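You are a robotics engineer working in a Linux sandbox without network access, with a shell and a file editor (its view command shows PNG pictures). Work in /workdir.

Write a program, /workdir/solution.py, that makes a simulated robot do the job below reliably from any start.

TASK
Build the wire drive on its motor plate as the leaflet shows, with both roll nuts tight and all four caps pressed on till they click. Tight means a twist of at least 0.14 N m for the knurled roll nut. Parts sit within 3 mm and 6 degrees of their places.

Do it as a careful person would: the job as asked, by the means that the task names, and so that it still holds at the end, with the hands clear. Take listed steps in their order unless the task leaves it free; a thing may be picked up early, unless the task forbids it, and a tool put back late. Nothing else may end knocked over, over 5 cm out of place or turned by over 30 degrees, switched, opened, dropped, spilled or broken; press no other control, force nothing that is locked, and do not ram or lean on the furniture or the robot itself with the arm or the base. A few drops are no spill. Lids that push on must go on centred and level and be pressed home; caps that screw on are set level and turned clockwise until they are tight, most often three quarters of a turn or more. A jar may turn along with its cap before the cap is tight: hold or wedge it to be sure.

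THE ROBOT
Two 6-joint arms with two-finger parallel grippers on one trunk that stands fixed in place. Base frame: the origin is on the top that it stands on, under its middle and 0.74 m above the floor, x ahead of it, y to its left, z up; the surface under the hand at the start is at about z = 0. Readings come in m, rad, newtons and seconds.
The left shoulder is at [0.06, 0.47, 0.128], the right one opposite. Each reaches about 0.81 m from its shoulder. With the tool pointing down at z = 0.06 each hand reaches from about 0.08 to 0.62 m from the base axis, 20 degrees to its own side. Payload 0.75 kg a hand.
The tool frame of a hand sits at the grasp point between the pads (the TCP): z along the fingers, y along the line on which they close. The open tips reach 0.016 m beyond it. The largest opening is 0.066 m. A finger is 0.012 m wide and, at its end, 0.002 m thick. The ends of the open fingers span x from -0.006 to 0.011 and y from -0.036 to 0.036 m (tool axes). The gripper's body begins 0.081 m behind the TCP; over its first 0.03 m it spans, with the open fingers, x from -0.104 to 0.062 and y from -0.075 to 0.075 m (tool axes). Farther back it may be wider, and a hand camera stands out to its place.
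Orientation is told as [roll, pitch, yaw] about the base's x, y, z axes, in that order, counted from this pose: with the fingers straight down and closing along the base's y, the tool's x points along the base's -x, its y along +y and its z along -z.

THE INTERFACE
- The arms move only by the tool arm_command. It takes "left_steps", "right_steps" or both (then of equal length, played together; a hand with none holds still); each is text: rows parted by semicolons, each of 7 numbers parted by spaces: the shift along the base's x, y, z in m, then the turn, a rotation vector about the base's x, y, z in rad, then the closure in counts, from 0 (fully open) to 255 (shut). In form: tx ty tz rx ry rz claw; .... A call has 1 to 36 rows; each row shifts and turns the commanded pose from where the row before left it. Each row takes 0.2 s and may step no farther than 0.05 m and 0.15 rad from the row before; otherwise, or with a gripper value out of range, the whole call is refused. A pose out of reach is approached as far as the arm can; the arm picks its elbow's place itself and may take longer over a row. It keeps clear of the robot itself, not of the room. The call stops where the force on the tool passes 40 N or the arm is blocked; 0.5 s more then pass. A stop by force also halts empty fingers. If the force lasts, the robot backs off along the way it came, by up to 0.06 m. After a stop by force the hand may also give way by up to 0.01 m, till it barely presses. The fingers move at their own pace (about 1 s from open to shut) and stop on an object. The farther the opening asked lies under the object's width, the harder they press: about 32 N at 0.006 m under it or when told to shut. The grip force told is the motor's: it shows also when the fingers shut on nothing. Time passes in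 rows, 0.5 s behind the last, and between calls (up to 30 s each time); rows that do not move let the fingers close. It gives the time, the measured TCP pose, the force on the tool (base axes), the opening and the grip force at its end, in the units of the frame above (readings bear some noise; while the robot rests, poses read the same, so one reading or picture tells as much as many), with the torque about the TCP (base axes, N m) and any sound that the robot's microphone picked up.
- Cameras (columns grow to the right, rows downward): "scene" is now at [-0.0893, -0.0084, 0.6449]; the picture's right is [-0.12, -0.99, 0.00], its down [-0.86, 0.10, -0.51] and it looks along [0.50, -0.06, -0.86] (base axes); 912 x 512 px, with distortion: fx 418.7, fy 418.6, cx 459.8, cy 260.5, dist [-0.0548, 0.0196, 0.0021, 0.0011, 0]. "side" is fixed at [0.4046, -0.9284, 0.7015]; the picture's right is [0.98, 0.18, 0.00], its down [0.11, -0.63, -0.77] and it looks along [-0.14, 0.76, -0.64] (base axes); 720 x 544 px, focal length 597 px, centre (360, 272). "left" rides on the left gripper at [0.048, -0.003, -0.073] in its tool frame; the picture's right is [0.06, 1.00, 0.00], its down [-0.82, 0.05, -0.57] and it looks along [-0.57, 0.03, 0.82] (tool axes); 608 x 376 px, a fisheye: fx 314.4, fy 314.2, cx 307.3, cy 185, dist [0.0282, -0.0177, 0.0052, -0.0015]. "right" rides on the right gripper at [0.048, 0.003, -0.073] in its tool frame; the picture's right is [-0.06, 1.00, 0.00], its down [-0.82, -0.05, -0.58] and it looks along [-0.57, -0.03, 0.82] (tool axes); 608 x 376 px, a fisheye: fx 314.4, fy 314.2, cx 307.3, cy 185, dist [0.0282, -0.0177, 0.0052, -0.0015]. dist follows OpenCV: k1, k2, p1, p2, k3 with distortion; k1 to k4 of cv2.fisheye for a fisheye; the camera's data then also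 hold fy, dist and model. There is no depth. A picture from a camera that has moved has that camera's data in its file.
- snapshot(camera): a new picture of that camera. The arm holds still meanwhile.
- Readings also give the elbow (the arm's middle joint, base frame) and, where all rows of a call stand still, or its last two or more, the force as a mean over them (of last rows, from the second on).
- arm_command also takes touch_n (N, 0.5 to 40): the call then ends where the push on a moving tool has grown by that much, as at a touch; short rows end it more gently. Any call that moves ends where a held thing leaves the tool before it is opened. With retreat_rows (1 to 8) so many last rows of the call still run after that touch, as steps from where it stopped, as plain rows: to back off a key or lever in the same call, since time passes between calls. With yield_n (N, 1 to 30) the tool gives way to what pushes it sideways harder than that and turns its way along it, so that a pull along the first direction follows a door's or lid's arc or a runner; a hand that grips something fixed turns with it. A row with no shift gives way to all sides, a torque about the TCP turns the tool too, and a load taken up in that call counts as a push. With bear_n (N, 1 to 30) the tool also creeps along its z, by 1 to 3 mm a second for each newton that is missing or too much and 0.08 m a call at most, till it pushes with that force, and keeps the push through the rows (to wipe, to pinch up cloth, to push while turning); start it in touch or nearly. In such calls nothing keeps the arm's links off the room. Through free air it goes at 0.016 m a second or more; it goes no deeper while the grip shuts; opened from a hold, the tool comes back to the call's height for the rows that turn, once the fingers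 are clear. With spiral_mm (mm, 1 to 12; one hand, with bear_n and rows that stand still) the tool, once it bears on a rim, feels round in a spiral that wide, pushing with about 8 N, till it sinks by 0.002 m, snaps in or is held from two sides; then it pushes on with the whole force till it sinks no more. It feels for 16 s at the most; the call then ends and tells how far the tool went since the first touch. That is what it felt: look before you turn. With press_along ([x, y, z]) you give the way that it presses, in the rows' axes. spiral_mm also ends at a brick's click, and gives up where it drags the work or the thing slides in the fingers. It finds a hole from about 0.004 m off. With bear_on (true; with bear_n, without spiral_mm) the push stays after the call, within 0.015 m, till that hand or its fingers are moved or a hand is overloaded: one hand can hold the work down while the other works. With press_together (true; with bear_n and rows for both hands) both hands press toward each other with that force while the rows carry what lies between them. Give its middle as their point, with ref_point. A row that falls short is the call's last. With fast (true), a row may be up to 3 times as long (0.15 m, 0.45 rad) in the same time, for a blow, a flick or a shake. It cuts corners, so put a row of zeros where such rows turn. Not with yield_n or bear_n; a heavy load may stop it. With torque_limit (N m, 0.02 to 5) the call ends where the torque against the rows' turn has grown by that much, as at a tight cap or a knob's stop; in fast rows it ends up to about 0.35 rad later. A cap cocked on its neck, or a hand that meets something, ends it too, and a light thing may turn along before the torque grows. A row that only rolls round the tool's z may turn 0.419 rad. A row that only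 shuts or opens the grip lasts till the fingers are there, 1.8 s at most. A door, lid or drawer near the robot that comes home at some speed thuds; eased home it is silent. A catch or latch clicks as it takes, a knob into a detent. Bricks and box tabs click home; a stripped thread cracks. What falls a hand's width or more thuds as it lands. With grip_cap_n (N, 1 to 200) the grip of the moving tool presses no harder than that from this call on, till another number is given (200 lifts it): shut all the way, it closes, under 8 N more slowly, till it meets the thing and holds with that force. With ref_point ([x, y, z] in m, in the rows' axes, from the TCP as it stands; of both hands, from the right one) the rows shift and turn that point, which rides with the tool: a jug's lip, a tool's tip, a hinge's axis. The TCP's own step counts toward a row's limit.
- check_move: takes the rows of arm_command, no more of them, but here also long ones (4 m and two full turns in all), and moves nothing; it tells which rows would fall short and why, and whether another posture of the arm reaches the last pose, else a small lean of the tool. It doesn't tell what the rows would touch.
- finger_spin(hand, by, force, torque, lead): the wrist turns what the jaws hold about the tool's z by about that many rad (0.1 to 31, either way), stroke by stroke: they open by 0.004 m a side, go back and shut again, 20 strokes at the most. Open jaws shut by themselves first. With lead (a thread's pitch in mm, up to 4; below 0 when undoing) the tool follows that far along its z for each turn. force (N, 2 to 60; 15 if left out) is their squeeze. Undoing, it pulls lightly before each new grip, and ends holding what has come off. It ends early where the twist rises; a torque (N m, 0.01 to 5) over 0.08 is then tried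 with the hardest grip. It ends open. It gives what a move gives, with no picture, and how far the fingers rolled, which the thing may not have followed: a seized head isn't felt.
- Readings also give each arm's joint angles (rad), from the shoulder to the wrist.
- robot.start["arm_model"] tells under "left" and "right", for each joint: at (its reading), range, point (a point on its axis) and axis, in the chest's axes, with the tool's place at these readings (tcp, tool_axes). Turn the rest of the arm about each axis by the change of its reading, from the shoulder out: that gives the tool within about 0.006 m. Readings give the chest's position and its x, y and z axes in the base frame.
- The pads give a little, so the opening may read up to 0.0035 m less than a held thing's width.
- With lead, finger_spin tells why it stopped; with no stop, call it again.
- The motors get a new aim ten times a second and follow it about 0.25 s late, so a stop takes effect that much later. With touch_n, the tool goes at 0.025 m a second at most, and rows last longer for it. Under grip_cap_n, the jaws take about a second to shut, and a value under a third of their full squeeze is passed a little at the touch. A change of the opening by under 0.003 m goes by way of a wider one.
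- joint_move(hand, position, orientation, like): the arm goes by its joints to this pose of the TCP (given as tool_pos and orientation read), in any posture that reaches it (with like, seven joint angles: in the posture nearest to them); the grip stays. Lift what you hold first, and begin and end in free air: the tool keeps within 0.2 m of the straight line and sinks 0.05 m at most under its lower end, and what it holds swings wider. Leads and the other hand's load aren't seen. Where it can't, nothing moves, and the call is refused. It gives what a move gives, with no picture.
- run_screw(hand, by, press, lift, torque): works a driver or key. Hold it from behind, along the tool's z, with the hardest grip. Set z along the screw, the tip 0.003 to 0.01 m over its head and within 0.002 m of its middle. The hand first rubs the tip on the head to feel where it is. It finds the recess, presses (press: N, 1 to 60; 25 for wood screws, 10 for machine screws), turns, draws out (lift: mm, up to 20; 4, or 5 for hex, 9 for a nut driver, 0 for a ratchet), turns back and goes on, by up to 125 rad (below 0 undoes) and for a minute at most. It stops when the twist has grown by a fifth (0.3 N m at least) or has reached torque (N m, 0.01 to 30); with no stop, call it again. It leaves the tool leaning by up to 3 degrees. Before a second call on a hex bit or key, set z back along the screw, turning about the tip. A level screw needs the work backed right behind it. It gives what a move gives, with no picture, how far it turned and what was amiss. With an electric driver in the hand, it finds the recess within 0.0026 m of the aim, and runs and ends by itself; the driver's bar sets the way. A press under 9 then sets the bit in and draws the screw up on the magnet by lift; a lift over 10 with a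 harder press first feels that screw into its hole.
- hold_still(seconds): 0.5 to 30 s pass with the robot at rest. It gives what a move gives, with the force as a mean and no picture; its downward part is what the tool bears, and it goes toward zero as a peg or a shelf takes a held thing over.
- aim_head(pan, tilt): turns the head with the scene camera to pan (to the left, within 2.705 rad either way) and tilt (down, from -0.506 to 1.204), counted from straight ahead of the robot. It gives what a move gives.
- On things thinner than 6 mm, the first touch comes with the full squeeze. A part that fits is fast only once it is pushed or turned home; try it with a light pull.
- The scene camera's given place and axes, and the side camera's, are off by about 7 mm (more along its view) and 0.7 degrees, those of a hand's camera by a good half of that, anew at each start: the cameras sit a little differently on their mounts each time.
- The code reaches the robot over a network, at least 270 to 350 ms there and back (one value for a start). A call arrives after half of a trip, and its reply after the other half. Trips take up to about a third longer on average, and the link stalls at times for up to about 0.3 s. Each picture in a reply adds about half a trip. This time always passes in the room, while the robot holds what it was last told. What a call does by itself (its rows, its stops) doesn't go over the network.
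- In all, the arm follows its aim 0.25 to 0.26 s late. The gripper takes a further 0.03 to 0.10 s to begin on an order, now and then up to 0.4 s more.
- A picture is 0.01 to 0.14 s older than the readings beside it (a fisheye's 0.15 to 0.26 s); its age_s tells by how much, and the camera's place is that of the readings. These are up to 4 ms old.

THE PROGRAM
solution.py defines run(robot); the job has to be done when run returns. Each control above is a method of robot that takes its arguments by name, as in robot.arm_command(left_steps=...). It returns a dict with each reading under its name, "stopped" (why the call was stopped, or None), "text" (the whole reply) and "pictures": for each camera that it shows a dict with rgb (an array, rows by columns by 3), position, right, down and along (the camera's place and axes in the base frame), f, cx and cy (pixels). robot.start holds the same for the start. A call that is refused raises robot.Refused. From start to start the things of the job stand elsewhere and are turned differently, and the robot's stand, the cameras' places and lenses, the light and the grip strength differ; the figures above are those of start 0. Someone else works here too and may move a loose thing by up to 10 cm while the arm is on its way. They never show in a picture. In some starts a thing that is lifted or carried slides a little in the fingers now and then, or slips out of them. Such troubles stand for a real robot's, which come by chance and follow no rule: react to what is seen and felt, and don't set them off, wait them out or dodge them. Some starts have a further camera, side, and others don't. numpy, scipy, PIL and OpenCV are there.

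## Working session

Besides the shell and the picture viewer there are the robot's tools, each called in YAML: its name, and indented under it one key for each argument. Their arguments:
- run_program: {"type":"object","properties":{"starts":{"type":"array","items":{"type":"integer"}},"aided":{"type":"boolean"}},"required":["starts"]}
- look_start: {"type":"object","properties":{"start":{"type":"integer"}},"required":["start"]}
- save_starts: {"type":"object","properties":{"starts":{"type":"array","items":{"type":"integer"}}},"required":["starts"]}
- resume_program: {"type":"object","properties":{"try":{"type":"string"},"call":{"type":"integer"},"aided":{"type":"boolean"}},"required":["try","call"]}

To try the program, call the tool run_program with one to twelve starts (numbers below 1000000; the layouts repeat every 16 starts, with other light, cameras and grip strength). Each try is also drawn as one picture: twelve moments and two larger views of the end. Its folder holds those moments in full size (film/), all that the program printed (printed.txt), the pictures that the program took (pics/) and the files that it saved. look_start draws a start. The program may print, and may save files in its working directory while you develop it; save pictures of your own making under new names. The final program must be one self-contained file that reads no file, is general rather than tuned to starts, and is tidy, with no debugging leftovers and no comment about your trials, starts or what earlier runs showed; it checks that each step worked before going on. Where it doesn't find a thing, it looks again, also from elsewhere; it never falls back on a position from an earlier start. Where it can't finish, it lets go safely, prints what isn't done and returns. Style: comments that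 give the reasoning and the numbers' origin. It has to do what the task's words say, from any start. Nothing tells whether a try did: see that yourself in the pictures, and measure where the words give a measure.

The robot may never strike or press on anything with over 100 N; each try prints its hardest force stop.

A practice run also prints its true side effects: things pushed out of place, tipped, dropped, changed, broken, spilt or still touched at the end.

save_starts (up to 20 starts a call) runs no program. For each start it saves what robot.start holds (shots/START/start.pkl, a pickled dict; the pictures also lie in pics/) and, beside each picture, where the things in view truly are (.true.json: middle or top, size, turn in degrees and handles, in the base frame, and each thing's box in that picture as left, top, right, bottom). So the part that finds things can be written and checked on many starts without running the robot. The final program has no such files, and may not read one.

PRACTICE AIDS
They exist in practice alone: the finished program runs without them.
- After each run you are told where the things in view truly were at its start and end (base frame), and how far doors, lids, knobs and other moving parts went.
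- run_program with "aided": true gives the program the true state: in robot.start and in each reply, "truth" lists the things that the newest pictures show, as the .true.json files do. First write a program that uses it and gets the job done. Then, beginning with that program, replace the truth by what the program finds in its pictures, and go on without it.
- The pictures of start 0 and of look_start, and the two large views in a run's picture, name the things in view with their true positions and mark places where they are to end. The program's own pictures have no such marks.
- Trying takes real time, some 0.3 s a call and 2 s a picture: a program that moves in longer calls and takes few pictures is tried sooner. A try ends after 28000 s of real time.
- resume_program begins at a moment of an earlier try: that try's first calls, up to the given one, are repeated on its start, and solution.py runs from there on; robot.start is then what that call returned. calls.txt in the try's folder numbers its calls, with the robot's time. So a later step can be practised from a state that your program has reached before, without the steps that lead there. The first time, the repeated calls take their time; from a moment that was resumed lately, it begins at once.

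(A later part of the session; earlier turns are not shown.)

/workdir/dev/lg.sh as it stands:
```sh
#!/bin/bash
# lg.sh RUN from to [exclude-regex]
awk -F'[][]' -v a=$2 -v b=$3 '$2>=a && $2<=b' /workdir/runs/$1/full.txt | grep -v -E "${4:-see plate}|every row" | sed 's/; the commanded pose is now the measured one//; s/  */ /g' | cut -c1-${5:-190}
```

View /workdir/tmp/a.png

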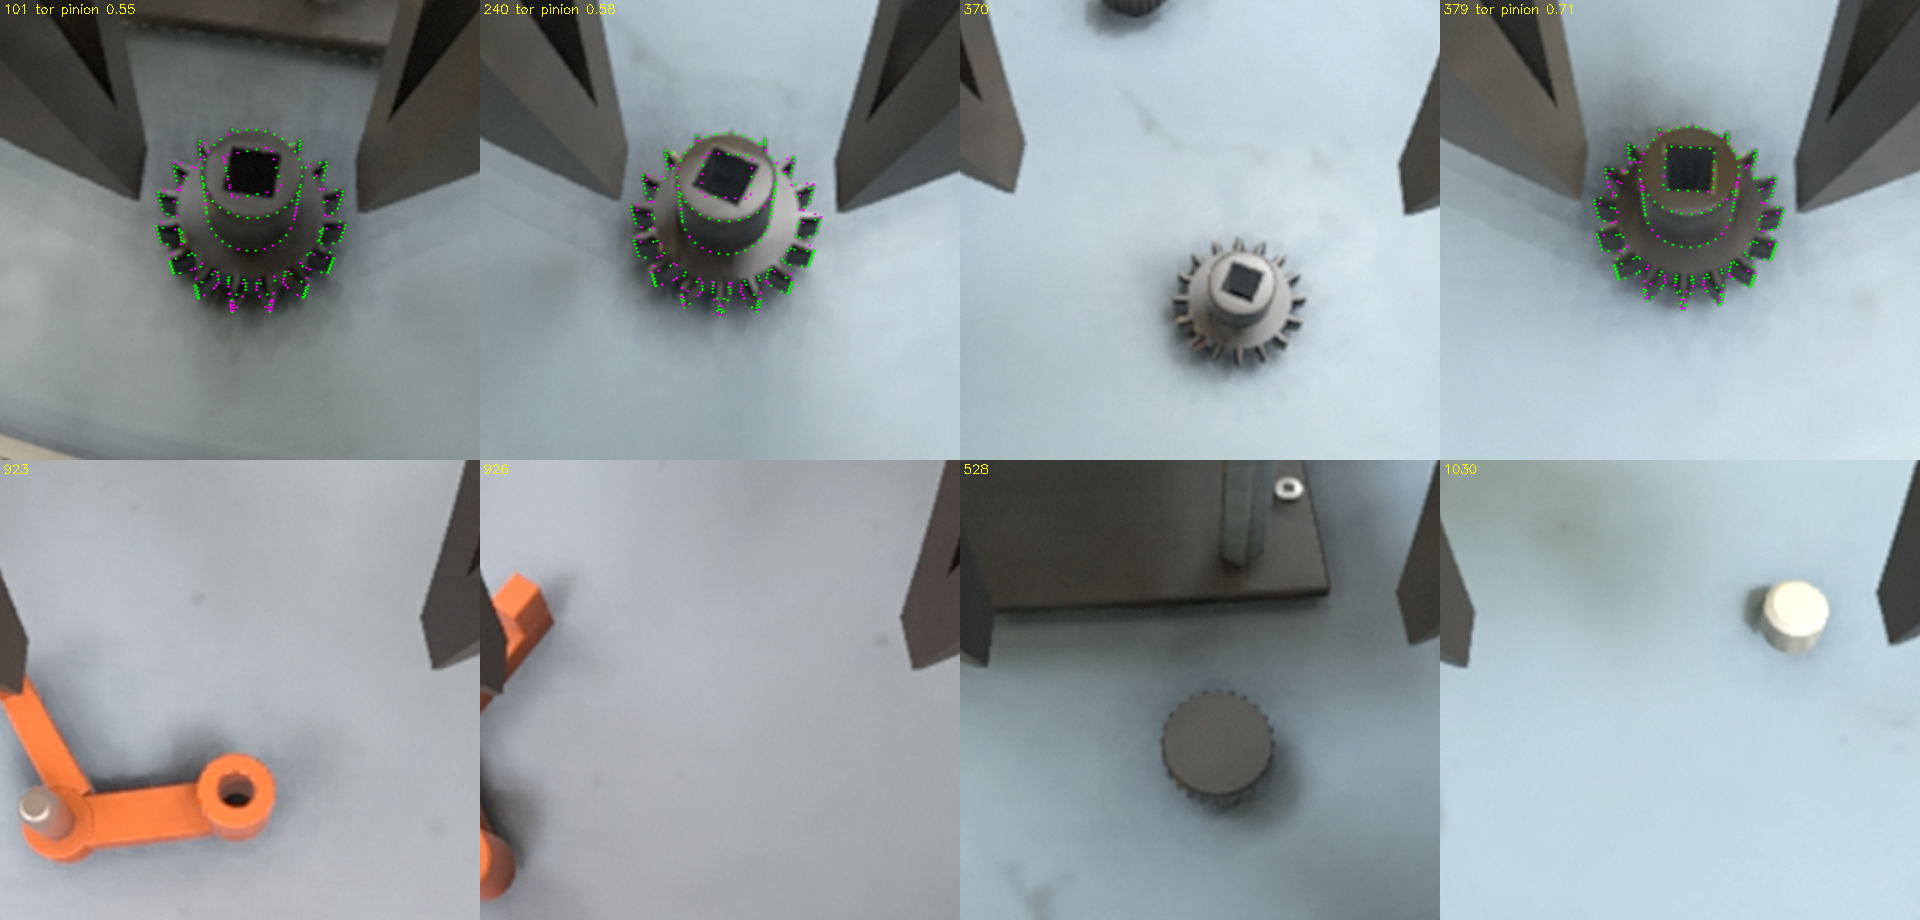

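```bash
cd /workdir; dev/lg.sh 015_start9 918 930; echo; dev/lg.sh 015_start10 525 575 'see |over|at grip'; dev/lg.sh 015_start10 1025 1037; echo; grep -E 'found|gone|survey|glimpse' runs/015_start13/full.txt | grep -v -E 'survey' | sed 's/  */ /g' | cut -c1-100
```

```text
[918] ## orange pressure arm [0.17 0.042] right cost 0.7 lean 0 final t=1508 real=1931 cpu=159
[923] found orange pressure arm [0.159 0.038] 0.69 cut ['orange pressure arm 0.50']
[923] !! Setback: the orange pressure arm is no longer where it was
[923] ## orange pressure arm [0.159 0.038] right cost 0.8 lean 0 final t=1521 real=1943 cpu=161
[926] gone orange pressure arm [0.159 0.038]
[926] found orange pressure arm [0.099 0.012] 0.45 cut []
[926] !! Setback: the orange pressure arm is no longer where it was
[926] ## orange pressure arm [0.099 0.012] right cost 1.1 lean 0 final t=1529 real=1951 cpu=163
[929] see orange pressure arm 0.90 329 [-0.2 0. 0.4 2.7 7.6 -0. ]

[525] checkpoint 6
[525] ## roll nut [ 0.415 -0.015] right cost 2.9 lean 0 final t=920 real=1336 cpu=119
[528] gone roll nut [ 0.415 -0.015]
[528] found inlet guide [0.277 0.078] 0.50 cut []
[528] !! Setback: the roll nut is no longer where it was
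[533] survey left 13
[536] found roll nut [ 0.417 -0.014] 0.54 []
[536] survey left 14
[536] ## roll nut [ 0.416 -0.016] right cost 6.6 lean 0 final t=956 real=1366 cpu=126
[542] gone roll nut [ 0.416 -0.016]
[542] !! Setback: the roll nut is no longer where it was
[548] survey left 13
[551] found roll nut [ 0.415 -0.014] 0.55 []
[551] survey left 14
[551] ## roll nut [ 0.415 -0.016] right cost 8.6 lean 0 final t=1008 real=1403 cpu=133
[556] gone roll nut [ 0.415 -0.016]
[556] !! Setback: the roll nut is no longer where it was
[561] survey left 13
[564] found roll nut [ 0.416 -0.014] 0.55 []
[564] survey left 14
[564] ## roll nut [ 0.416 -0.015] right cost 10.2 lean -20 [ 0.11 -0.09] t=1052 real=1435 cpu=140
[1025] see seated orange pressure arm 0.89 114 [ -0.3 0.2 0.3 -10.6 -11.3 23. ]
[1025] TRUE [0.314, -0.05, 0.087] [0.072, 0.101] yaw -89.0 tilt 0 off [ 0. 4. -0.]
[1025] checkpoint 12
[1025] ## pivot cap [ 0.481 -0.526] right cost 1.8 lean 0 final t=1739 real=2071 cpu=190
[1030] gone pivot cap [ 0.481 -0.526]
[1030] found pivot cap [ 0.514 -0.564] 0.57 []
[1030] !! Setback: the pivot cap is no longer where it was
[1030] ## pivot cap [ 0.514 -0.564] right cost 1.9 lean 0 final t=1751 real=2079 cpu=191
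[1033] gone pivot cap [ 0.514 -0.564]
[1033] found pivot cap [ 0.532 -0.584] 0.51 []
[1033] !! Setback: the pivot cap is no longer where it was
[1033] ## pivot cap [ 0.532 -0.584] right cost 1.9 lean 0 final t=1757 real=2086 cpu=192
[1036] see pivot cap 0.74 90 [ 0.1 0.1 -0.4 0.6 -0.2 0. ]

[57] found drive gear [0.184 0.195] 0.57 []
[57] found inlet guide [0.292 0.355] 0.76 []
[57] found pivot cap [0.38 0.373] 0.65 []
[57] found feed roll [0.41 0.297] 0.54 []
[57] found pressure roll [0.413 0.215] 0.61 cut []
[57] found orange pressure arm [0.545 0.299] 0.54 cut []
[63] found feed roll [ 0.201 -0.187] 0.55 cut []
[63] found roll cap [ 0.291 -0.278] 0.68 []
[63] found drive gear [ 0.111 -0.203] 0.50 cut []
[66] found roll nut [0.166 0.35 ] 0.83 []
[69] found roll cap [0.324 0.163] 0.63 []
[72] found spring tensioner [0.325 0.416] 0.58 []
[75] found motor pinion [0.289 0.31 ] 0.43 ['inlet guide 0.76']
[83] found yellow pressure arm [ 0.42 -0.275] 0.70 []
[83] found outlet guide [ 0.581 -0.396] 0.66 []
[89] found spring tensioner [ 0.355 -0.48 ] 0.42 []
[89] found pressure roll [ 0.218 -0.414] 0.72 []
[101] found roll nut [ 0.198 -0.468] 0.54 cut []
[116] found middle guide [ 0.372 -0.133] 0.53 cut []
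[136] found motor pinion [0.288 0.31 ] 0.61 ['motor pinion 0.43']
[148] found inlet guide [0.291 0.357] 0.60 cut []
[203] glimpse [ 0.469 -0.154 0.008] 19
[206] glimpse [ 0.466 -0.076 0.008] 19
[211] glimpse [0.465 0.105 0.008] 19
[216] glimpse [-0.033 -0.071 0.008] 19
[219] glimpse [ 0.469 -0.22 0.008] 19
[224] glimpse [0.464 0.186 0.008] 19
[1195] glimpse [ 0.469 -0.22 0.008] 7
[1198] glimpse [ 0.466 -0.071 0.008] 7
[1203] glimpse [0.465 0.107 0.008] 7
[1208] glimpse [ 0.463 -0.149 0.008] 7
[1213] glimpse [0.466 0.017 0.008] 7
[1216] glimpse [0.464 0.065 0.008] 7
[1221] glimpse [ 0.466 -0.103 0.008] 7
[1224] glimpse [-0.031 -0.074 0.008] 7
[1229] glimpse [0.466 0.152 0.008] 7
[1426] glimpse [ 0.468 -0.217 0.008] 6
[1429] glimpse [ 0.467 -0.073 0.008] 6
[1434] glimpse [0.465 0.118 0.008] 6
[1439] glimpse [ 0.463 -0.144 0.008] 6
[1444] glimpse [0.464 0.066 0.008] 6
[1449] glimpse [ 0.466 -0.104 0.008] 6
[1452] glimpse [-0.031 -0.074 0.008] 6
[1457] glimpse [0.465 0.149 0.008] 6
```

```bash
cd /workdir; wc -l src/*.py dev/z_debug.py; ls runs | tail -20; df -h /workdir | tail -1
```

```text
   197 src/a_geometry.py
   133 src/b_shapes.py
   190 src/c_edges.py
   155 src/d_models.py
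    85 src/e_calibration.py
   201 src/f_arm.py
    89 src/g_bench.py
   188 src/h_planning.py
   232 src/i_finding.py
   199 src/j_scout.py
   158 src/k_handling.py
   215 src/l_job.py
    81 dev/z_debug.py
  2123 total
011_start4
011_start5
012_start0
012_start2
012_start5
012_start6
013_start0
014_start0
015_start1
015_start10
015_start11
015_start12
015_start13
015_start14
015_start15
015_start3
015_start4
015_start7
015_start8
015_start9
/dev/vda        252G  6.3G   75G   8% /
```

```bash
cd /workdir; cat src/l_job.py
```

```text
from k_handling import *


# ----------------------------------------------------------------------------------------------
# The job
# ----------------------------------------------------------------------------------------------

# Where a part is tried next when it won't go down: (distance in mm, bearing, turn in degrees) in widening rings.
FEELING = [pose((r * MM * math.cos(a * DEG), r * MM * math.sin(a * DEG), 0), rot_z(turn * DEG)) for r, a, turn in (
    (0, 0, 0), (0, 0, 3), (0.7, 0, -3), (0.7, 120, 5), (0.7, 240, -5), (0.9, 60, 1), (0.9, 180, -1), (0.9, 300, 7),
    (1.6, 0, 0), (1.6, 60, 2), (1.6, 120, -2), (1.6, 180, 0), (1.6, 240, 2), (1.6, 300, -2))]
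STROKE = 2.5                                   # rad to either side; the wrist's limit is 3.0
PITCH = 1 * MM                                 # of the nuts' thread
TIGHT = 0.28                                   # N m at the wrist's motor: the task's 0.14 and up to as much of friction


class Job(Handler):
    def tool_for(self, place):
        return self.bench.plate.frame @ place @ inverse(self.load.frame)

    def sight_both(self):
        """The load's pose in the plate's frame, from one picture of the two."""
        view = View(self.load.arm)
        if not self.sight_load(view):
            raise Setback("the %s has slipped in the fingers" % self.load.kind.name)
        seen = inverse(view.arm.mount) @ self.load.frame
        plate = self.sight_plate(view, [(self.load.kind.shape, seen)])
        return inverse(inverse(view.camera) @ self.bench.plate.frame if plate is None else plate) @ seen

    def line_up(self, place, bias):
        """Brings the load to a pose over the plate by sight, and gives the bias of the aim that it took."""
        tolerance = (0.3 if self.load.kind in (FEED_ROLL, NUT) else 0.6) * MM
        for gain in (0.85, 0.6, 0.5, 0.5):
            self.load.arm.come_down_to(self.tool_for(shifted(place, bias)))
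            aimed = self.load.arm.reach(self.tool_for(place))
            error = (self.sight_both() - place)[:3, 3]
            # What this picture has just taught about the calibration and the grip is no fault of the aim.
            learnt = (inverse(self.bench.plate.frame) @ self.load.arm.tool_at(aimed) @ self.load.frame - place)[:3, 3]
            log("  over", np.round(error * 1000, 2), "learnt", np.round(learnt * 1000, 1), "bias", np.round(bias * 1000, 1))  # dev
            bias = np.clip(bias - gain * (error - learnt), -3 * MM, 3 * MM)
            if np.linalg.norm(error[:2]) < tolerance:
                break
        return bias

    def insert(self, seat):
        arm, kind = self.load.arm, self.load.kind
        planned = self.tool_for(seat)
        self.travel(arm, shifted(planned, (kind.lead + HOVER) * UP))
        self.sight_both()
        tipped = np.linalg.norm((self.tool_for(seat) - planned)[:3, 2])
        if tipped > (2.5 if kind is NUT else 10) * DEG or min(self.bench.room().gaps(self.tool_for(seat), self.load.grip.loose)) < 0:
            raise Setback("the %s has tipped in the fingers" % kind.name)
        arm.check(self.tool_for(seat))
        height, bias = kind.lead, np.zeros(3)
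        for offset in FEELING:
            if height > kind.lead - 8 * MM:
                bias = self.line_up(shifted(seat @ offset, (kind.lead + 4 * MM) * UP), bias)
            else:                              # it is on its pin, and only its turn can be wrong
                arm.come_down_to(self.tool_for(shifted(seat @ pose(rotation=offset[:3, :3]), bias + (height + 3 * MM) * UP)))
            height = arm.lower(self.tool_for(seat), 3.5 * MM)
            if 3 * MM < height < kind.lead - 2 * MM and kind is not NUT:
                height = arm.lower(self.tool_for(seat), 3 * MM)
            if height < 3 * MM or kind is NUT:
                return
        raise Setback("the %s won't go down on its seat" % kind.name)

    def sight_seat(self, arm, kind, seat):
        """How far over its seat a part sits; None where it is not on it at all."""
        view = View(arm)
        plate = self.sight_plate(view, view.seen([(kind.shape, self.bench.plate.frame @ seat)]))
        plate = inverse(view.camera) @ self.bench.plate.frame if plate is None else plate
        others = view.fingers() + [(shape, plate @ at) for shape, at in self.bench.assembly()]
        prior = sure(0.0005, 0.0005, 0.004, 0.02, 0.02, 0.08 if kind.period else 0.001)
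        fits = [fit_edges(view.picture, [(kind.shape, np.eye(4))], plate @ shifted(seat, height * UP), prior, others, search=4)
                for height in np.arange(0, kind.lead + 3 * MM, 3 * MM)]
        fit = max(fits, key=lambda fit: fit.score + 0.05 * (fit is fits[0]))
        show("seated " + kind.name, view, fit, plate @ seat)  # dev
        tell_truth(self, kind, seat)  # dev
        return step_between(plate @ seat, fit.frame)[2] if fit.score > 0.38 else None

    def stroke(self, arm, seat, free, push=0.0):
        """Turns the nut clockwise about its own axis as far as the wrist goes. False where it resists before that.

        On a nut that has stopped, the pads roll off sideways by 13 mm a radian. So after the first `free` radians,
        the twist and the nut's place between the pads are checked every 0.3 rad.
        """
        axis = pose((self.bench.plate.frame @ seat)[:3, 3])
        turns = np.arange(0, STROKE - arm.angles[5], 0.147)
        aims = arm.aims_along([arm.reach(axis @ pose(rotation=rot_z(-turn)) @ inverse(axis) @ arm.tool) for turn in turns], push)
        for piece in np.split(np.array(aims), range(max(2, np.sum(turns < free)), len(aims), 2)):
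            arm.send(piece)
            off_middle = abs((inverse(arm.tool) @ axis)[0, 3] - FINGERTIP[0])
            DBG.setdefault('tw', []).append((round(arm.twist, 2), round(off_middle * 1000, 1)))  # dev
            if arm.twist > 0.18 or off_middle > 2.5 * MM:
                nut_report(self, arm, seat, "resists")  # dev
                return False
        nut_report(self, arm, seat, "stroke")  # dev
        return True

    def regrip(self, arm, seat):
        """From above the nut, turns the wrist far back and grips anew by sight. Gives the nut's height over its seat."""
        place = pose((self.bench.plate.frame @ seat)[:3, 3])
        tool = place @ Grasp(NUT.grips[0], yaw_of(arm.tool[:3, :3] @ FINGERS_DOWN) + arm.angles[5] + STROKE, 0.0).frame
        arm.follow(between(arm.angles, arm.reach(shifted(tool, 0.028 * UP))))
        height = self.sight_seat(arm, NUT, seat)
        if height is None:
            raise Setback("the roll nut is not on its stud")
        arm.come_down_to(shifted(tool, max(height, 0) * UP))
        arm.set_opening(0.0)
        nut_report(self, arm, seat, "shut")  # dev
        return height

    @staticmethod
    def tighten(arm):
        """Winds the wrist's servo up against the nut, to about where the pads slip. True if the nut bore enough."""
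        twists = [0.0]
        while len(twists) < 16 and twists[-1] < 0.37:
            arm.put(np.r_[arm.aim[:5], arm.angles[5] + 0.05])
            twists.append(arm.twist)
        log("  wind", np.round(twists, 2))  # dev
        return max(twists) > TIGHT

    def screw_on(self, seat):
        arm, wide = self.load.arm, self.load.grip.wide
        free = self.stroke(arm, seat, 0.0, push=2.0)
        low = arm.tool
        arm.send(arm.aims_along([arm.reach(shifted(low, 5 * MM * UP))]))       # a pull of 4 N at the most
        nut_report(self, arm, seat, "pull")  # dev
        if (arm.tool - low)[2, 3] > 2.5 * MM:
            raise Setback("the roll nut hasn't caught its thread")
        self.let_go(arm, wide)
        for _ in range(14):                    # the thread has 5.2 turns, which is 7 strokes
            try:
                height = self.regrip(arm, seat)
                if not free and height < 1.8 * MM and self.tighten(arm):
                    return
                free = self.stroke(arm, seat, (height - 1.8 * MM) / PITCH * 2 * math.pi)
            except Setback as setback:
                print("Setback:", setback)
            finally:
                self.let_go(arm, wide)
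        print("the nut is not tight")

    def press_on(self, arm, kind, seat):
        """Presses a cap that stands on its pin with the shut fingertips, with up to 10 N."""
        arm.set_opening(0.0)
        lowest = FINGERTIP - np.clip(8 * arm.tool[2, 0], -1, 1) * np.array([FINGERTIP_HALF, 0, 0])
        top = apply(self.bench.plate.frame @ seat, kind.shape.corners[:, 2].max() * UP)
        touching = shifted(arm.tool, top - apply(arm.tool, lowest))
        arm.come_down_to(shifted(touching, 6 * MM * UP))
        arm.lower(touching, 11 * MM)
        arm.go(shifted(touching, 0.018 * UP))

    def fit(self, seat):
        arm, kind, grip = self.load.arm, self.load.kind, self.load.grip
        if kind is NUT:                        # begin with the wrist turned far back, for a long first stroke
            seat = seat @ pose(rotation=rot_z(arm.reach(self.tool_for(seat))[5] + STROKE))
        clicks = arm.clicks
        self.insert(seat)
        if kind is NUT:
            self.screw_on(seat)
        else:
            self.let_go(arm, grip.loose, ease=kind not in CAPS)     # easing off may pull enough to pop a cap
        for _ in range(3):
            if kind in CAPS and arm.clicks <= clicks:
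                self.press_on(arm, kind, seat)
        if kind in CAPS and arm.clicks <= clicks:
            print("no click")
        arm.set_opening(arm.OPEN)
        height = self.sight_seat(arm, kind, seat)
        if height is None or height > 2.5 * MM:
            print("not seated", kind.name, height)
        self.bench.fitted.append((kind, seat))

    def bring(self, kind, seat):
        for _ in range(14):
            try:
                self.empty_hands()
                self.survey([kind], self.last_seen)
                if not self.bench.lying(kind):
                    return False
                parts = sorted(self.bench.lying(kind), key=lambda part: -part.score)[:self.bench.to_fit(kind)]
                part = max(parts, key=lambda part: part.frame[1, 3] * seat[1, 3])
                plan = plan_carry(self.arms, self.bench.room(but=part), part, self.bench.plate.frame @ seat)
                log("##", kind.name, np.round(part.frame[:2, 3], 3), plan.arm.side, "cost %.1f" % plan.cost, "lean %.0f" % (plan.grasp.lean / DEG), "final" if plan.final else np.round(plan.goal[:2, 3], 3), clock())  # dev
                turned_seat = inverse(self.bench.plate.frame) @ plan.goal
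                self.pick(part, plan)
                if plan.final:
                    self.fit(turned_seat)
                    return True
                self.set_down(plan.goal)
            except Setback as setback:
                print("Setback:", setback)
        return False

    def run(self):
        self.find_fixtures()
        for arm in self.arms:
            self.calibrate(arm)
        self.lookouts = Lookouts(self.arms, self.bench)
        checkpoint(self, -1)  # dev
        self.survey(KINDS)
        self.work(0)

    def work(self, first):
        for number, (kind, seat) in list(enumerate(STEPS))[first:]:
            checkpoint(self, number)  # dev
            if kind is GEAR:
                seat = seat @ pose(rotation=rot_z(-math.copysign(3.5 * DEG, seat[1, 3])))
            if number in ONLY and not self.bring(kind, seat):
                print("NOT DONE:", kind.name)


def run(robot):
    Job(robot).run()
```

```bash
cd /workdir; cat src/k_handling.py
```

```text
from j_scout import *


# ----------------------------------------------------------------------------------------------
# Taking parts up and setting them down
# ----------------------------------------------------------------------------------------------

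class Load:
    """The part in a hand. `frame` is its pose in the tool's axes, `seen` what the camera made of that pose."""

    def __init__(self, arm, kind, grip, frame):
        self.arm, self.kind, self.grip, self.frame = arm, kind, grip, frame
        self.seen, self.score = inverse(arm.mount) @ frame, 0.0

    @property
    def place(self):
        return self.arm.tool @ self.frame

    @property
    def pinch(self):
        """Where the pads hold the part, in its frame: y runs across the pads and z up."""
        up = unit(self.arm.tool[2, :3] * (1, 0, 1))
        return inverse(self.frame) @ pose(FINGERTIP - 4 * MM * UP, np.array([np.cross([0, 1, 0], up), [0, 1, 0], up]).T)

    def fit(self, view, others, sigmas, starts):
        """The best fit from the last pose and from several steps of the pinch."""
        pinch = self.pinch
        prior = sure(*np.maximum(sigmas, [0.0015, 0.0005, 0.002, 0, 0, 0]), about=pinch)
        fits = [fit_edges(view.picture, [(self.kind.shape, np.eye(4))], nudged(self.seen @ pinch, start) @ inverse(pinch),
                          prior, view.fingers() + others, search=6, centre=self.seen, widths=(4, 2.5, 1.2))
                for start in np.array([(0, 0, 0, 0, 0, 0)] + starts, float)]
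        return max(fits, key=lambda fit: fit.score + 0.04 * (fit is fits[0]))

    def adopt(self, fit, sigmas):
        information, gap = fit.tempered(self.kind.size), step_between(self.seen, fit.frame)
        old = self.frame @ self.pinch; pinch = self.pinch  # dev
        self.frame = nudged(self.frame, np.linalg.solve(information + sure(*sigmas, about=self.pinch), information @ gap))
        log("    moved in hand", round(gap @ information @ gap), np.round(step_between(old, self.frame @ pinch) * [1e3, 1e3, 1e3, 57, 57, 57], 1))  # dev
        self.seen = fit.frame

    def settle(self, view, others):
        """Closing fingers shove and turn a part a little, but it still rests where it lay."""
        sigmas = 0.001, 0.0005, 0.0002, 0.005, 0.008, 0.15 if self.kind.period else 0.003
        turns = [0.08, -0.08, 0.16, -0.16] if self.kind.period > 3 else []
        fit = self.fit(view, others, sigmas, [(0, 0, 0, 0, 0, turn) for turn in turns])
        show("held " + self.kind.name, view, fit)  # dev
        self.score = fit.score
        if fit.score > 0.33:
            self.adopt(fit, sigmas)

    def watch(self, view, others):
        """Follows a part that slides down the pads or tips between them. False where it can't be made out."""
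        sigmas = 0.0005, 0.0003, 0.004, 0.01, 0.15, 0.05 if self.kind.period else 0.001
        still = fit_edges(view.picture, [(self.kind.shape, np.eye(4))], self.seen, sure(*[0.1 * MM] * 3, *[0.003] * 3),
                          view.fingers() + others, widths=(1.2,))
        tilts = np.arange(-3, 4) * 0.15 if still.score < 0.6 * self.score else (-0.15, 0, 0.15)
        fit = self.fit(view, others, sigmas, [(0, 0, -0.008, 0, 0, 0)] + [
            (0, 0, slide, 0, tilt, 0) for slide in (0, -0.004) for tilt in tilts if slide or tilt])
        show("held " + self.kind.name + " %.2f" % still.score, view, fit)  # dev
        # Edges behind the part can lift a wrong pose's score by 0.1, and six errors of noise sum to under 12 in squares.
        gap = step_between(self.seen, fit.frame)
        in_sight = fit.score > 0.55 * self.score
        if in_sight and fit.score > still.score + 0.12 and gap @ fit.tempered(self.kind.size) @ gap > 12:
            self.adopt(fit, sigmas)
        return in_sight


class Handler(Scout):
    def sight_load(self, view):
        in_sight = self.load.watch(view, view.seen(self.bench.bodies()))
        tell_held(self)  # dev
        return in_sight

    def lose(self, part, why):
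        if part in self.bench.loose:
            self.bench.loose.remove(part)
        self.last_seen = part.middle
        raise Setback("the %s %s" % (part.kind.name, why))

    def pick(self, part, plan):
        arm, grasp = plan.arm, plan.grasp
        arm.opening = arm.OPEN
        tool = part.frame @ grasp.frame
        arm.shunned.append(tool)               # till it has worked
        self.travel(arm, arm.tool_at(climb(arm, tool, tool[2, 3] + 0.065)[-1]))
        view = View(arm)
        self.note(view)
        if part not in self.bench.loose or not self.sight_part(view, part, 0.006):
            self.lose(part, "is no longer where it was")
        arm.check(part.frame @ grasp.frame)
        arm.opening = grasp.grip.wide
        arm.go(shifted(part.frame @ grasp.frame, 0.03 * UP))
        arm.go(shifted(part.frame @ grasp.frame, 0.01 * UP))
        if not self.sight_part(View(arm), part, 0.002):
            self.lose(part, "is not between the fingers")
        tool, bias = part.frame @ grasp.frame, np.zeros(3)
        for gain in (0.9, 0.6, 0.5):
            arm.come_down_to(shifted(tool, bias))
            error = apply(arm.tool, FINGERTIP) - apply(tool, FINGERTIP)
            bias -= gain * np.clip(error, -3 * MM, 3 * MM)
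            log("  at grip", np.round(error * 1000, 1))  # dev
            if np.linalg.norm(error * (1, 1, 0.6)) < 1.1 * MM:
                break
        held = inverse(arm.tool) @ part.frame
        arm.set_opening(0.0)
        log("  gripped", round(arm.width * 1000, 1), "off", np.round(step_between(part.frame @ grasp.frame, arm.tool) * 1000, 1), arm.force)  # dev
        if not -4.5 * MM < arm.width - grasp.grip.width < 2.5 * MM:
            arm.set_opening(grasp.grip.wide)
            self.lose(part, "is not what the fingers closed on")
        held[1, 3] -= apply(held, grasp.grip.point)[1]         # the fingers have centred it
        self.bench.loose.remove(part)
        self.load = Load(arm, part.kind, grasp.grip, held)
        view = View(arm)
        self.load.settle(view, view.seen(self.bench.bodies()))
        arm.shunned.pop()
        arm.go(shifted(arm.tool, 0.03 * UP))

    def let_go(self, arm, opening, ease=True):
        if ease:
            arm.relax()
        self.load = None
        arm.set_opening(opening)
        arm.go(shifted(arm.tool, 0.028 * UP))

    def set_down(self, goal):
        load = self.load
        self.travel(load.arm, shifted(goal @ inverse(load.frame), 0.025 * UP))
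        self.sight_load(View(load.arm))
        load.arm.check(goal @ inverse(load.frame))
        load.arm.come_down_to(shifted(goal @ inverse(load.frame), 4 * MM * UP))
        load.arm.lower(goal @ inverse(load.frame), 3 * MM)
        self.bench.loose.append(Thing(load.kind, level(load.place, 0.0), 0.5))
        self.let_go(load.arm, load.grip.wide)

    def put_aside(self):
        """Sets the load down on the nearest spot that has room for it."""
        load, room = self.load, self.bench.room()
        load.arm.follow(climb(load.arm, load.arm.tool, max(0.17, load.arm.tool[2, 3] + 0.01)))
        spots, costs = free_spots(room, load.kind.shape.radius)
        for i in np.argsort(costs + 10 * np.linalg.norm(spots - load.place[:2, 3], axis=1)):
            for turn in (0, 1, -1):
                goal = pose((*spots[i], 0), rot_z(yaw_of(load.place) + turn))
                tool = goal @ inverse(load.frame)
                if posture_cost(load.arm, tool, 0.035) < 2 and crowding_cost(room, tool, load.grip.wide, 4 * MM) < 2:
                    return self.set_down(goal)
        raise Setback("there is no room to set the %s down" % load.kind.name)

    def empty_hands(self):
        load = self.load
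        if load is None:
            return
        load.arm.set_opening(0.0)
        if load.arm.width > 4 * MM:
            return self.put_aside()
        self.load, self.last_seen = None, load.place[:3, 3]
        load.arm.set_opening(load.arm.OPEN)
        self.note(View(load.arm))
        tell_drop(self, load)  # dev
```

```bash
cd /workdir; cat src/j_scout.py
```

```text
from i_finding import *


# ----------------------------------------------------------------------------------------------
# Getting about and getting to know the bench
# ----------------------------------------------------------------------------------------------

def level(frame, height):
    return pose((*frame[:2, 3], height), rot_z(yaw_of(frame)))


class Scout:
    """Moves the arms through free air and keeps track of where everything is."""

    def __init__(self, robot):
        self.robot = robot
        self.arms = [Arm(robot, side) for side in ("left", "right")]
        self.calibration = Calibration(self.arms)
        self.bench = Bench(self.arms)
        self.lookouts = self.load = self.last_seen = None
        self.random = np.random.default_rng(0)
        self.glimpses = []                     # places of blobs that could not be made out

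    @staticmethod
    def rest_pose(arm):
        return pose(arm.kinematics.shoulder * (1, 1, 0) + (0.24, 0, 0.24), FINGERS_DOWN)

    def travel(self, arm, goal):
        """Goes to a pose in free air, once the other arm is out of the way."""
        room = self.bench.room()
        for other in self.arms:
            if other is not arm and abs(other.angles[0]) > 0.3:
                other.follow(route(other, room, self.rest_pose(other)))
        arm.follow(route(arm, room, goal, self.load and (self.load.kind.shape, self.load.frame)))

    def head_picture(self, pan, tilt):
        self.robot.aim_head(pan=pan, tilt=tilt)
        return Picture(self.robot.snapshot(camera="scene")["pictures"]["scene"])

    def find_fixtures(self):
        for arm in self.arms:
            # Nothing is known yet, so each hand is first drawn in at its height and only then swung aside.
            rest = arm.angles_for(self.rest_pose(arm))
            drawn_in = np.r_[arm.angles[0], rest[1:5], arm.angles[5]]
            arm.follow(between(arm.angles, drawn_in) + between(drawn_in, rest))
        for pan, tilt in ((0, 0.95), (0.4, 0.95), (-0.4, 0.95), (0, 1.2)):
            picture = self.head_picture(pan, tilt)
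            fit = find_plate(picture)
            log("plate", round(fit.score, 2), np.round((picture.told @ fit.frame)[:3, 3], 3))  # dev
            if fit.score > 0.55:
                self.bench.plate = Thing(None, level(picture.told @ fit.frame, PLATE_HEIGHT))
                self.bench.leaflet = find_leaflet(picture, self.bench.plate.frame @ inverse(fit.frame),
                                                  self.bench.plate.frame)
                return
        raise Setback("the motor plate is not in sight")

    def sight_fingers(self, view):
        fit = find_fingers(view)
        show("fingers", view, fit)  # dev
        if fit.score > 0.78:
            self.calibration.add(view.arm, view.angles, None, fit, 0.06)

    def sight_plate(self, view, others=()):
        plate = self.bench.plate
        known = sum(arm is view.arm and thing is plate for arm, _, thing, _, _ in self.calibration.sightings)
        others = view.fingers() + list(others)
        if known >= 3:
            expected, prior = view.expect(plate.frame, 0.002, 0.002, 0.002, 0.01, 0.01, 0.01)
            fit = fit_edges(view.picture, self.bench.assembly(), expected, prior, others, search=10)
        else:
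            # The wrist may be rolled by several degrees, which no shift of the outline makes up for.
            expected, prior = view.expect(plate.frame, 0.012, 0.012, 0.004, 0.01, 0.01, 0.02)
            fit = Fit(expected)
            for turn in (0, -0.06, 0.06, -0.12, 0.12, -0.18, 0.18):
                if fit.score < 0.6:
                    rough = fit_edges(view.picture, self.bench.assembly(), expected @ pose(rotation=rot_z(turn)), prior,
                                      others, search=80, widths=(6, 4))
                    fine = fit_edges(view.picture, self.bench.assembly(), rough.frame, prior, others, search=8,
                                     widths=(5, 3, 1.2))
                    fit = max(fit, fine, key=lambda option: option.score)
        show("plate", view, fit, expected)  # dev
        if fit.score > 0.52 and fit.count > 150:
            self.calibration.add(view.arm, view.angles, plate, fit, 0.1)
            return fit.frame
        return None

    def viewpoint(self, arm, target, yaw, lean, distance):
        """A pose from which the hand looks at a point; it leans out further where the arm falls short."""
        outward = target - arm.kinematics.shoulder
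        heading = rot_z(math.atan2(outward[1], outward[0]))
        room = self.bench.room()
        for more in np.r_[0, 10, -10, 20, -20, 30, 40, 50, 60] * DEG:
            turn = heading @ rot_y(lean[0] - more) @ rot_x(lean[1]) @ rot_z(yaw) @ FINGERS_DOWN
            sight_line = apply(arm.mount, unit([0, -0.25, 1]) * distance)      # just past the fingertips
            tool = pose(target - turn @ sight_line, turn)
            if arm.angles_for(tool, 0.2) is not None and min(room.gaps(tool, arm.OPEN)) > 0.028 and tool[2, 3] > 0.07:
                return tool
        return None

    def calibrate(self, arm):
        """Looks at the own fingers and then at the plate from several sides."""
        sightings = 0
        for number, (yaw, pitch, roll) in enumerate(np.array(
                [(0, 0, 0), (-60, 0, 15), (-130, 0, 0), (-20, -25, -15), (60, 5, -15), (130, -10, 10), (20, 20, 0)]) * DEG):
            tool = self.viewpoint(arm, apply(self.bench.plate.frame, (0.015, 0, 0)), yaw, (pitch, roll), 0.215)
            if tool is None:
                continue
            arm.opening = (66, 66, 45, 66, 55, 35, 66)[number] * MM
            self.travel(arm, tool)
            view = View(arm)
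            self.sight_fingers(view)
            sightings += self.sight_plate(view) is not None
        log("calibrated", arm.side, sightings, np.round(arm.errors * 1000), np.round(np.sqrt(np.diag(arm.doubt)) * 1000, 1), np.round(self.bench.plate.frame[:3, 3], 4))  # dev
        if sightings < 3:
            raise Setback("the %s hand's camera doesn't make out the plate" % arm.side)

    def sight_part(self, view, part, doubt):
        """Fits a part at rest that is thought to lie within about `doubt` of its place."""
        expected, prior = view.expect(part.frame, doubt, doubt, 0.002, 0.01, 0.01, 0.1 if part.kind.period else 0.001)
        reach = int(np.clip(2.5 * doubt * view.picture.focal[0] / np.linalg.norm(expected[:3, 3]), 6, 70))
        others = view.fingers() + view.seen(self.bench.bodies(but=part))
        turns = [0] if doubt < 0.005 or not part.kind.period else np.array([0, -1, 1]) * min(0.12, part.kind.period / 3)
        fit = max((fit_edges(view.picture, [(part.kind.shape, np.eye(4))], expected @ pose(rotation=rot_z(turn)), prior,
                             others, search=reach, widths=(4, 2.5, 1.2)) for turn in turns), key=lambda fit: fit.score)
        show(part.kind.name, view, fit, expected)  # dev
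        if fit.score < 0.4:
            return False
        part.move_to(view.camera @ fit.frame)
        self.calibration.add(view.arm, view.angles, part, fit, part.kind.size)
        return True

    def note(self, view):
        """Brings the list of loose parts up to date with what a view shows."""
        scan, loose = Scan(view, self.bench), self.bench.loose
        kinds = [kind for kind in KINDS if self.bench.to_fit(kind)]
        covered = {part: scan.under(part) for part in loose}
        for part, (share, blob) in covered.items():
            if share > 0.8 and not blob and np.linalg.norm(part.frame[:3, 3] - scan.camera[:3, 3]) < 0.35:
                log("gone", part.kind.name, np.round(part.frame[:2, 3], 3))  # dev
                loose.remove(part)
        for blob in scan.blobs:
            part, fit = scan.identify(blob, kinds)
            known = [old for old in loose if covered.get(old, (0, 0))[1] == blob or np.linalg.norm(old.middle - part.middle) < 0.016]
            if len(known) > 1 or (known and covered.get(known[0], (0, 0))[0] < 0.6):
                continue
            score = part.score
            if known:
                # What a better view has shown counts for a part's being what it was.
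                old_score, old_fit = scan.weigh(blob, known[0])
                if old_score + 0.05 + 0.3 * max(known[0].score - old_score, 0) > score:
                    part, fit, score = known[0], old_fit, old_score
                    part.score = max(part.score, score)
            if score < (0.36 if blob in scan.cut else 0.3):
                if not known:
                    self.glimpses.append(scan.places[blob])
                continue
            if part not in loose:
                log("found", part.kind.name, np.round(part.frame[:2, 3], 3), "%.2f" % score, "cut" * (blob in scan.cut), ["%s %.2f" % (old.kind.name, old.score) for old in known])  # dev
                loose[:] = [other for other in loose if other not in known] + [part]
            if score > 0.45 and np.linalg.norm(fit.frame[:3, 3]) < 0.36:
                self.calibration.add(view.arm, view.angles, part, fit, part.kind.size)

    def look_from(self, arm, tool):
        arm.opening = arm.OPEN
        try:
            self.travel(arm, tool)
        except Setback as setback:
            print("Setback:", setback)
        self.note(View(arm))

    def survey(self, kinds, near=None):
        """Looks over the table till all parts of these kinds are known, beginning `near` a place."""
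        def done():
            return all(len(self.bench.lying(kind)) >= self.bench.to_fit(kind) for kind in kinds)

        poses, shown = self.lookouts.poses, self.lookouts.shown
        unseen = np.ones(shown.shape[1])
        if near is not None:
            unseen += 100 * np.exp(-np.sum(np.square((self.lookouts.patches - near)[:, :2] / 0.09), axis=1))
        arm = None
        while not done() and (shown @ unseen).max() > 3:
            efforts = [1 + 3 * (other is not arm) + 0.2 * np.abs(other.kinematics.solve(tool) - other.angles).max()
                       for other, tool in poses]
            best = np.argmax(shown @ unseen / efforts)
            arm, tool = poses[best]
            unseen[shown[best]] = 0
            self.look_from(arm, tool)
            log("survey", arm.side, len(self.bench.loose))  # dev
        visited = []
        for place in self.glimpses[::-1]:
            others = np.array([part.middle for part in self.bench.loose] + visited + [9 * UP])
            if not done() and np.linalg.norm(others - place, axis=1).min() > 0.03:
                visited.append(place)
                arm = min(self.arms, key=lambda arm: np.linalg.norm(arm.kinematics.shoulder - place))
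                tool = self.viewpoint(arm, place, self.random.uniform(-2, 2), (0, 0), 0.2)
                if tool is not None:
                    self.look_from(arm, tool)
                    log("glimpse", np.round(place, 3), len(self.bench.loose))  # dev
        self.glimpses = []
```

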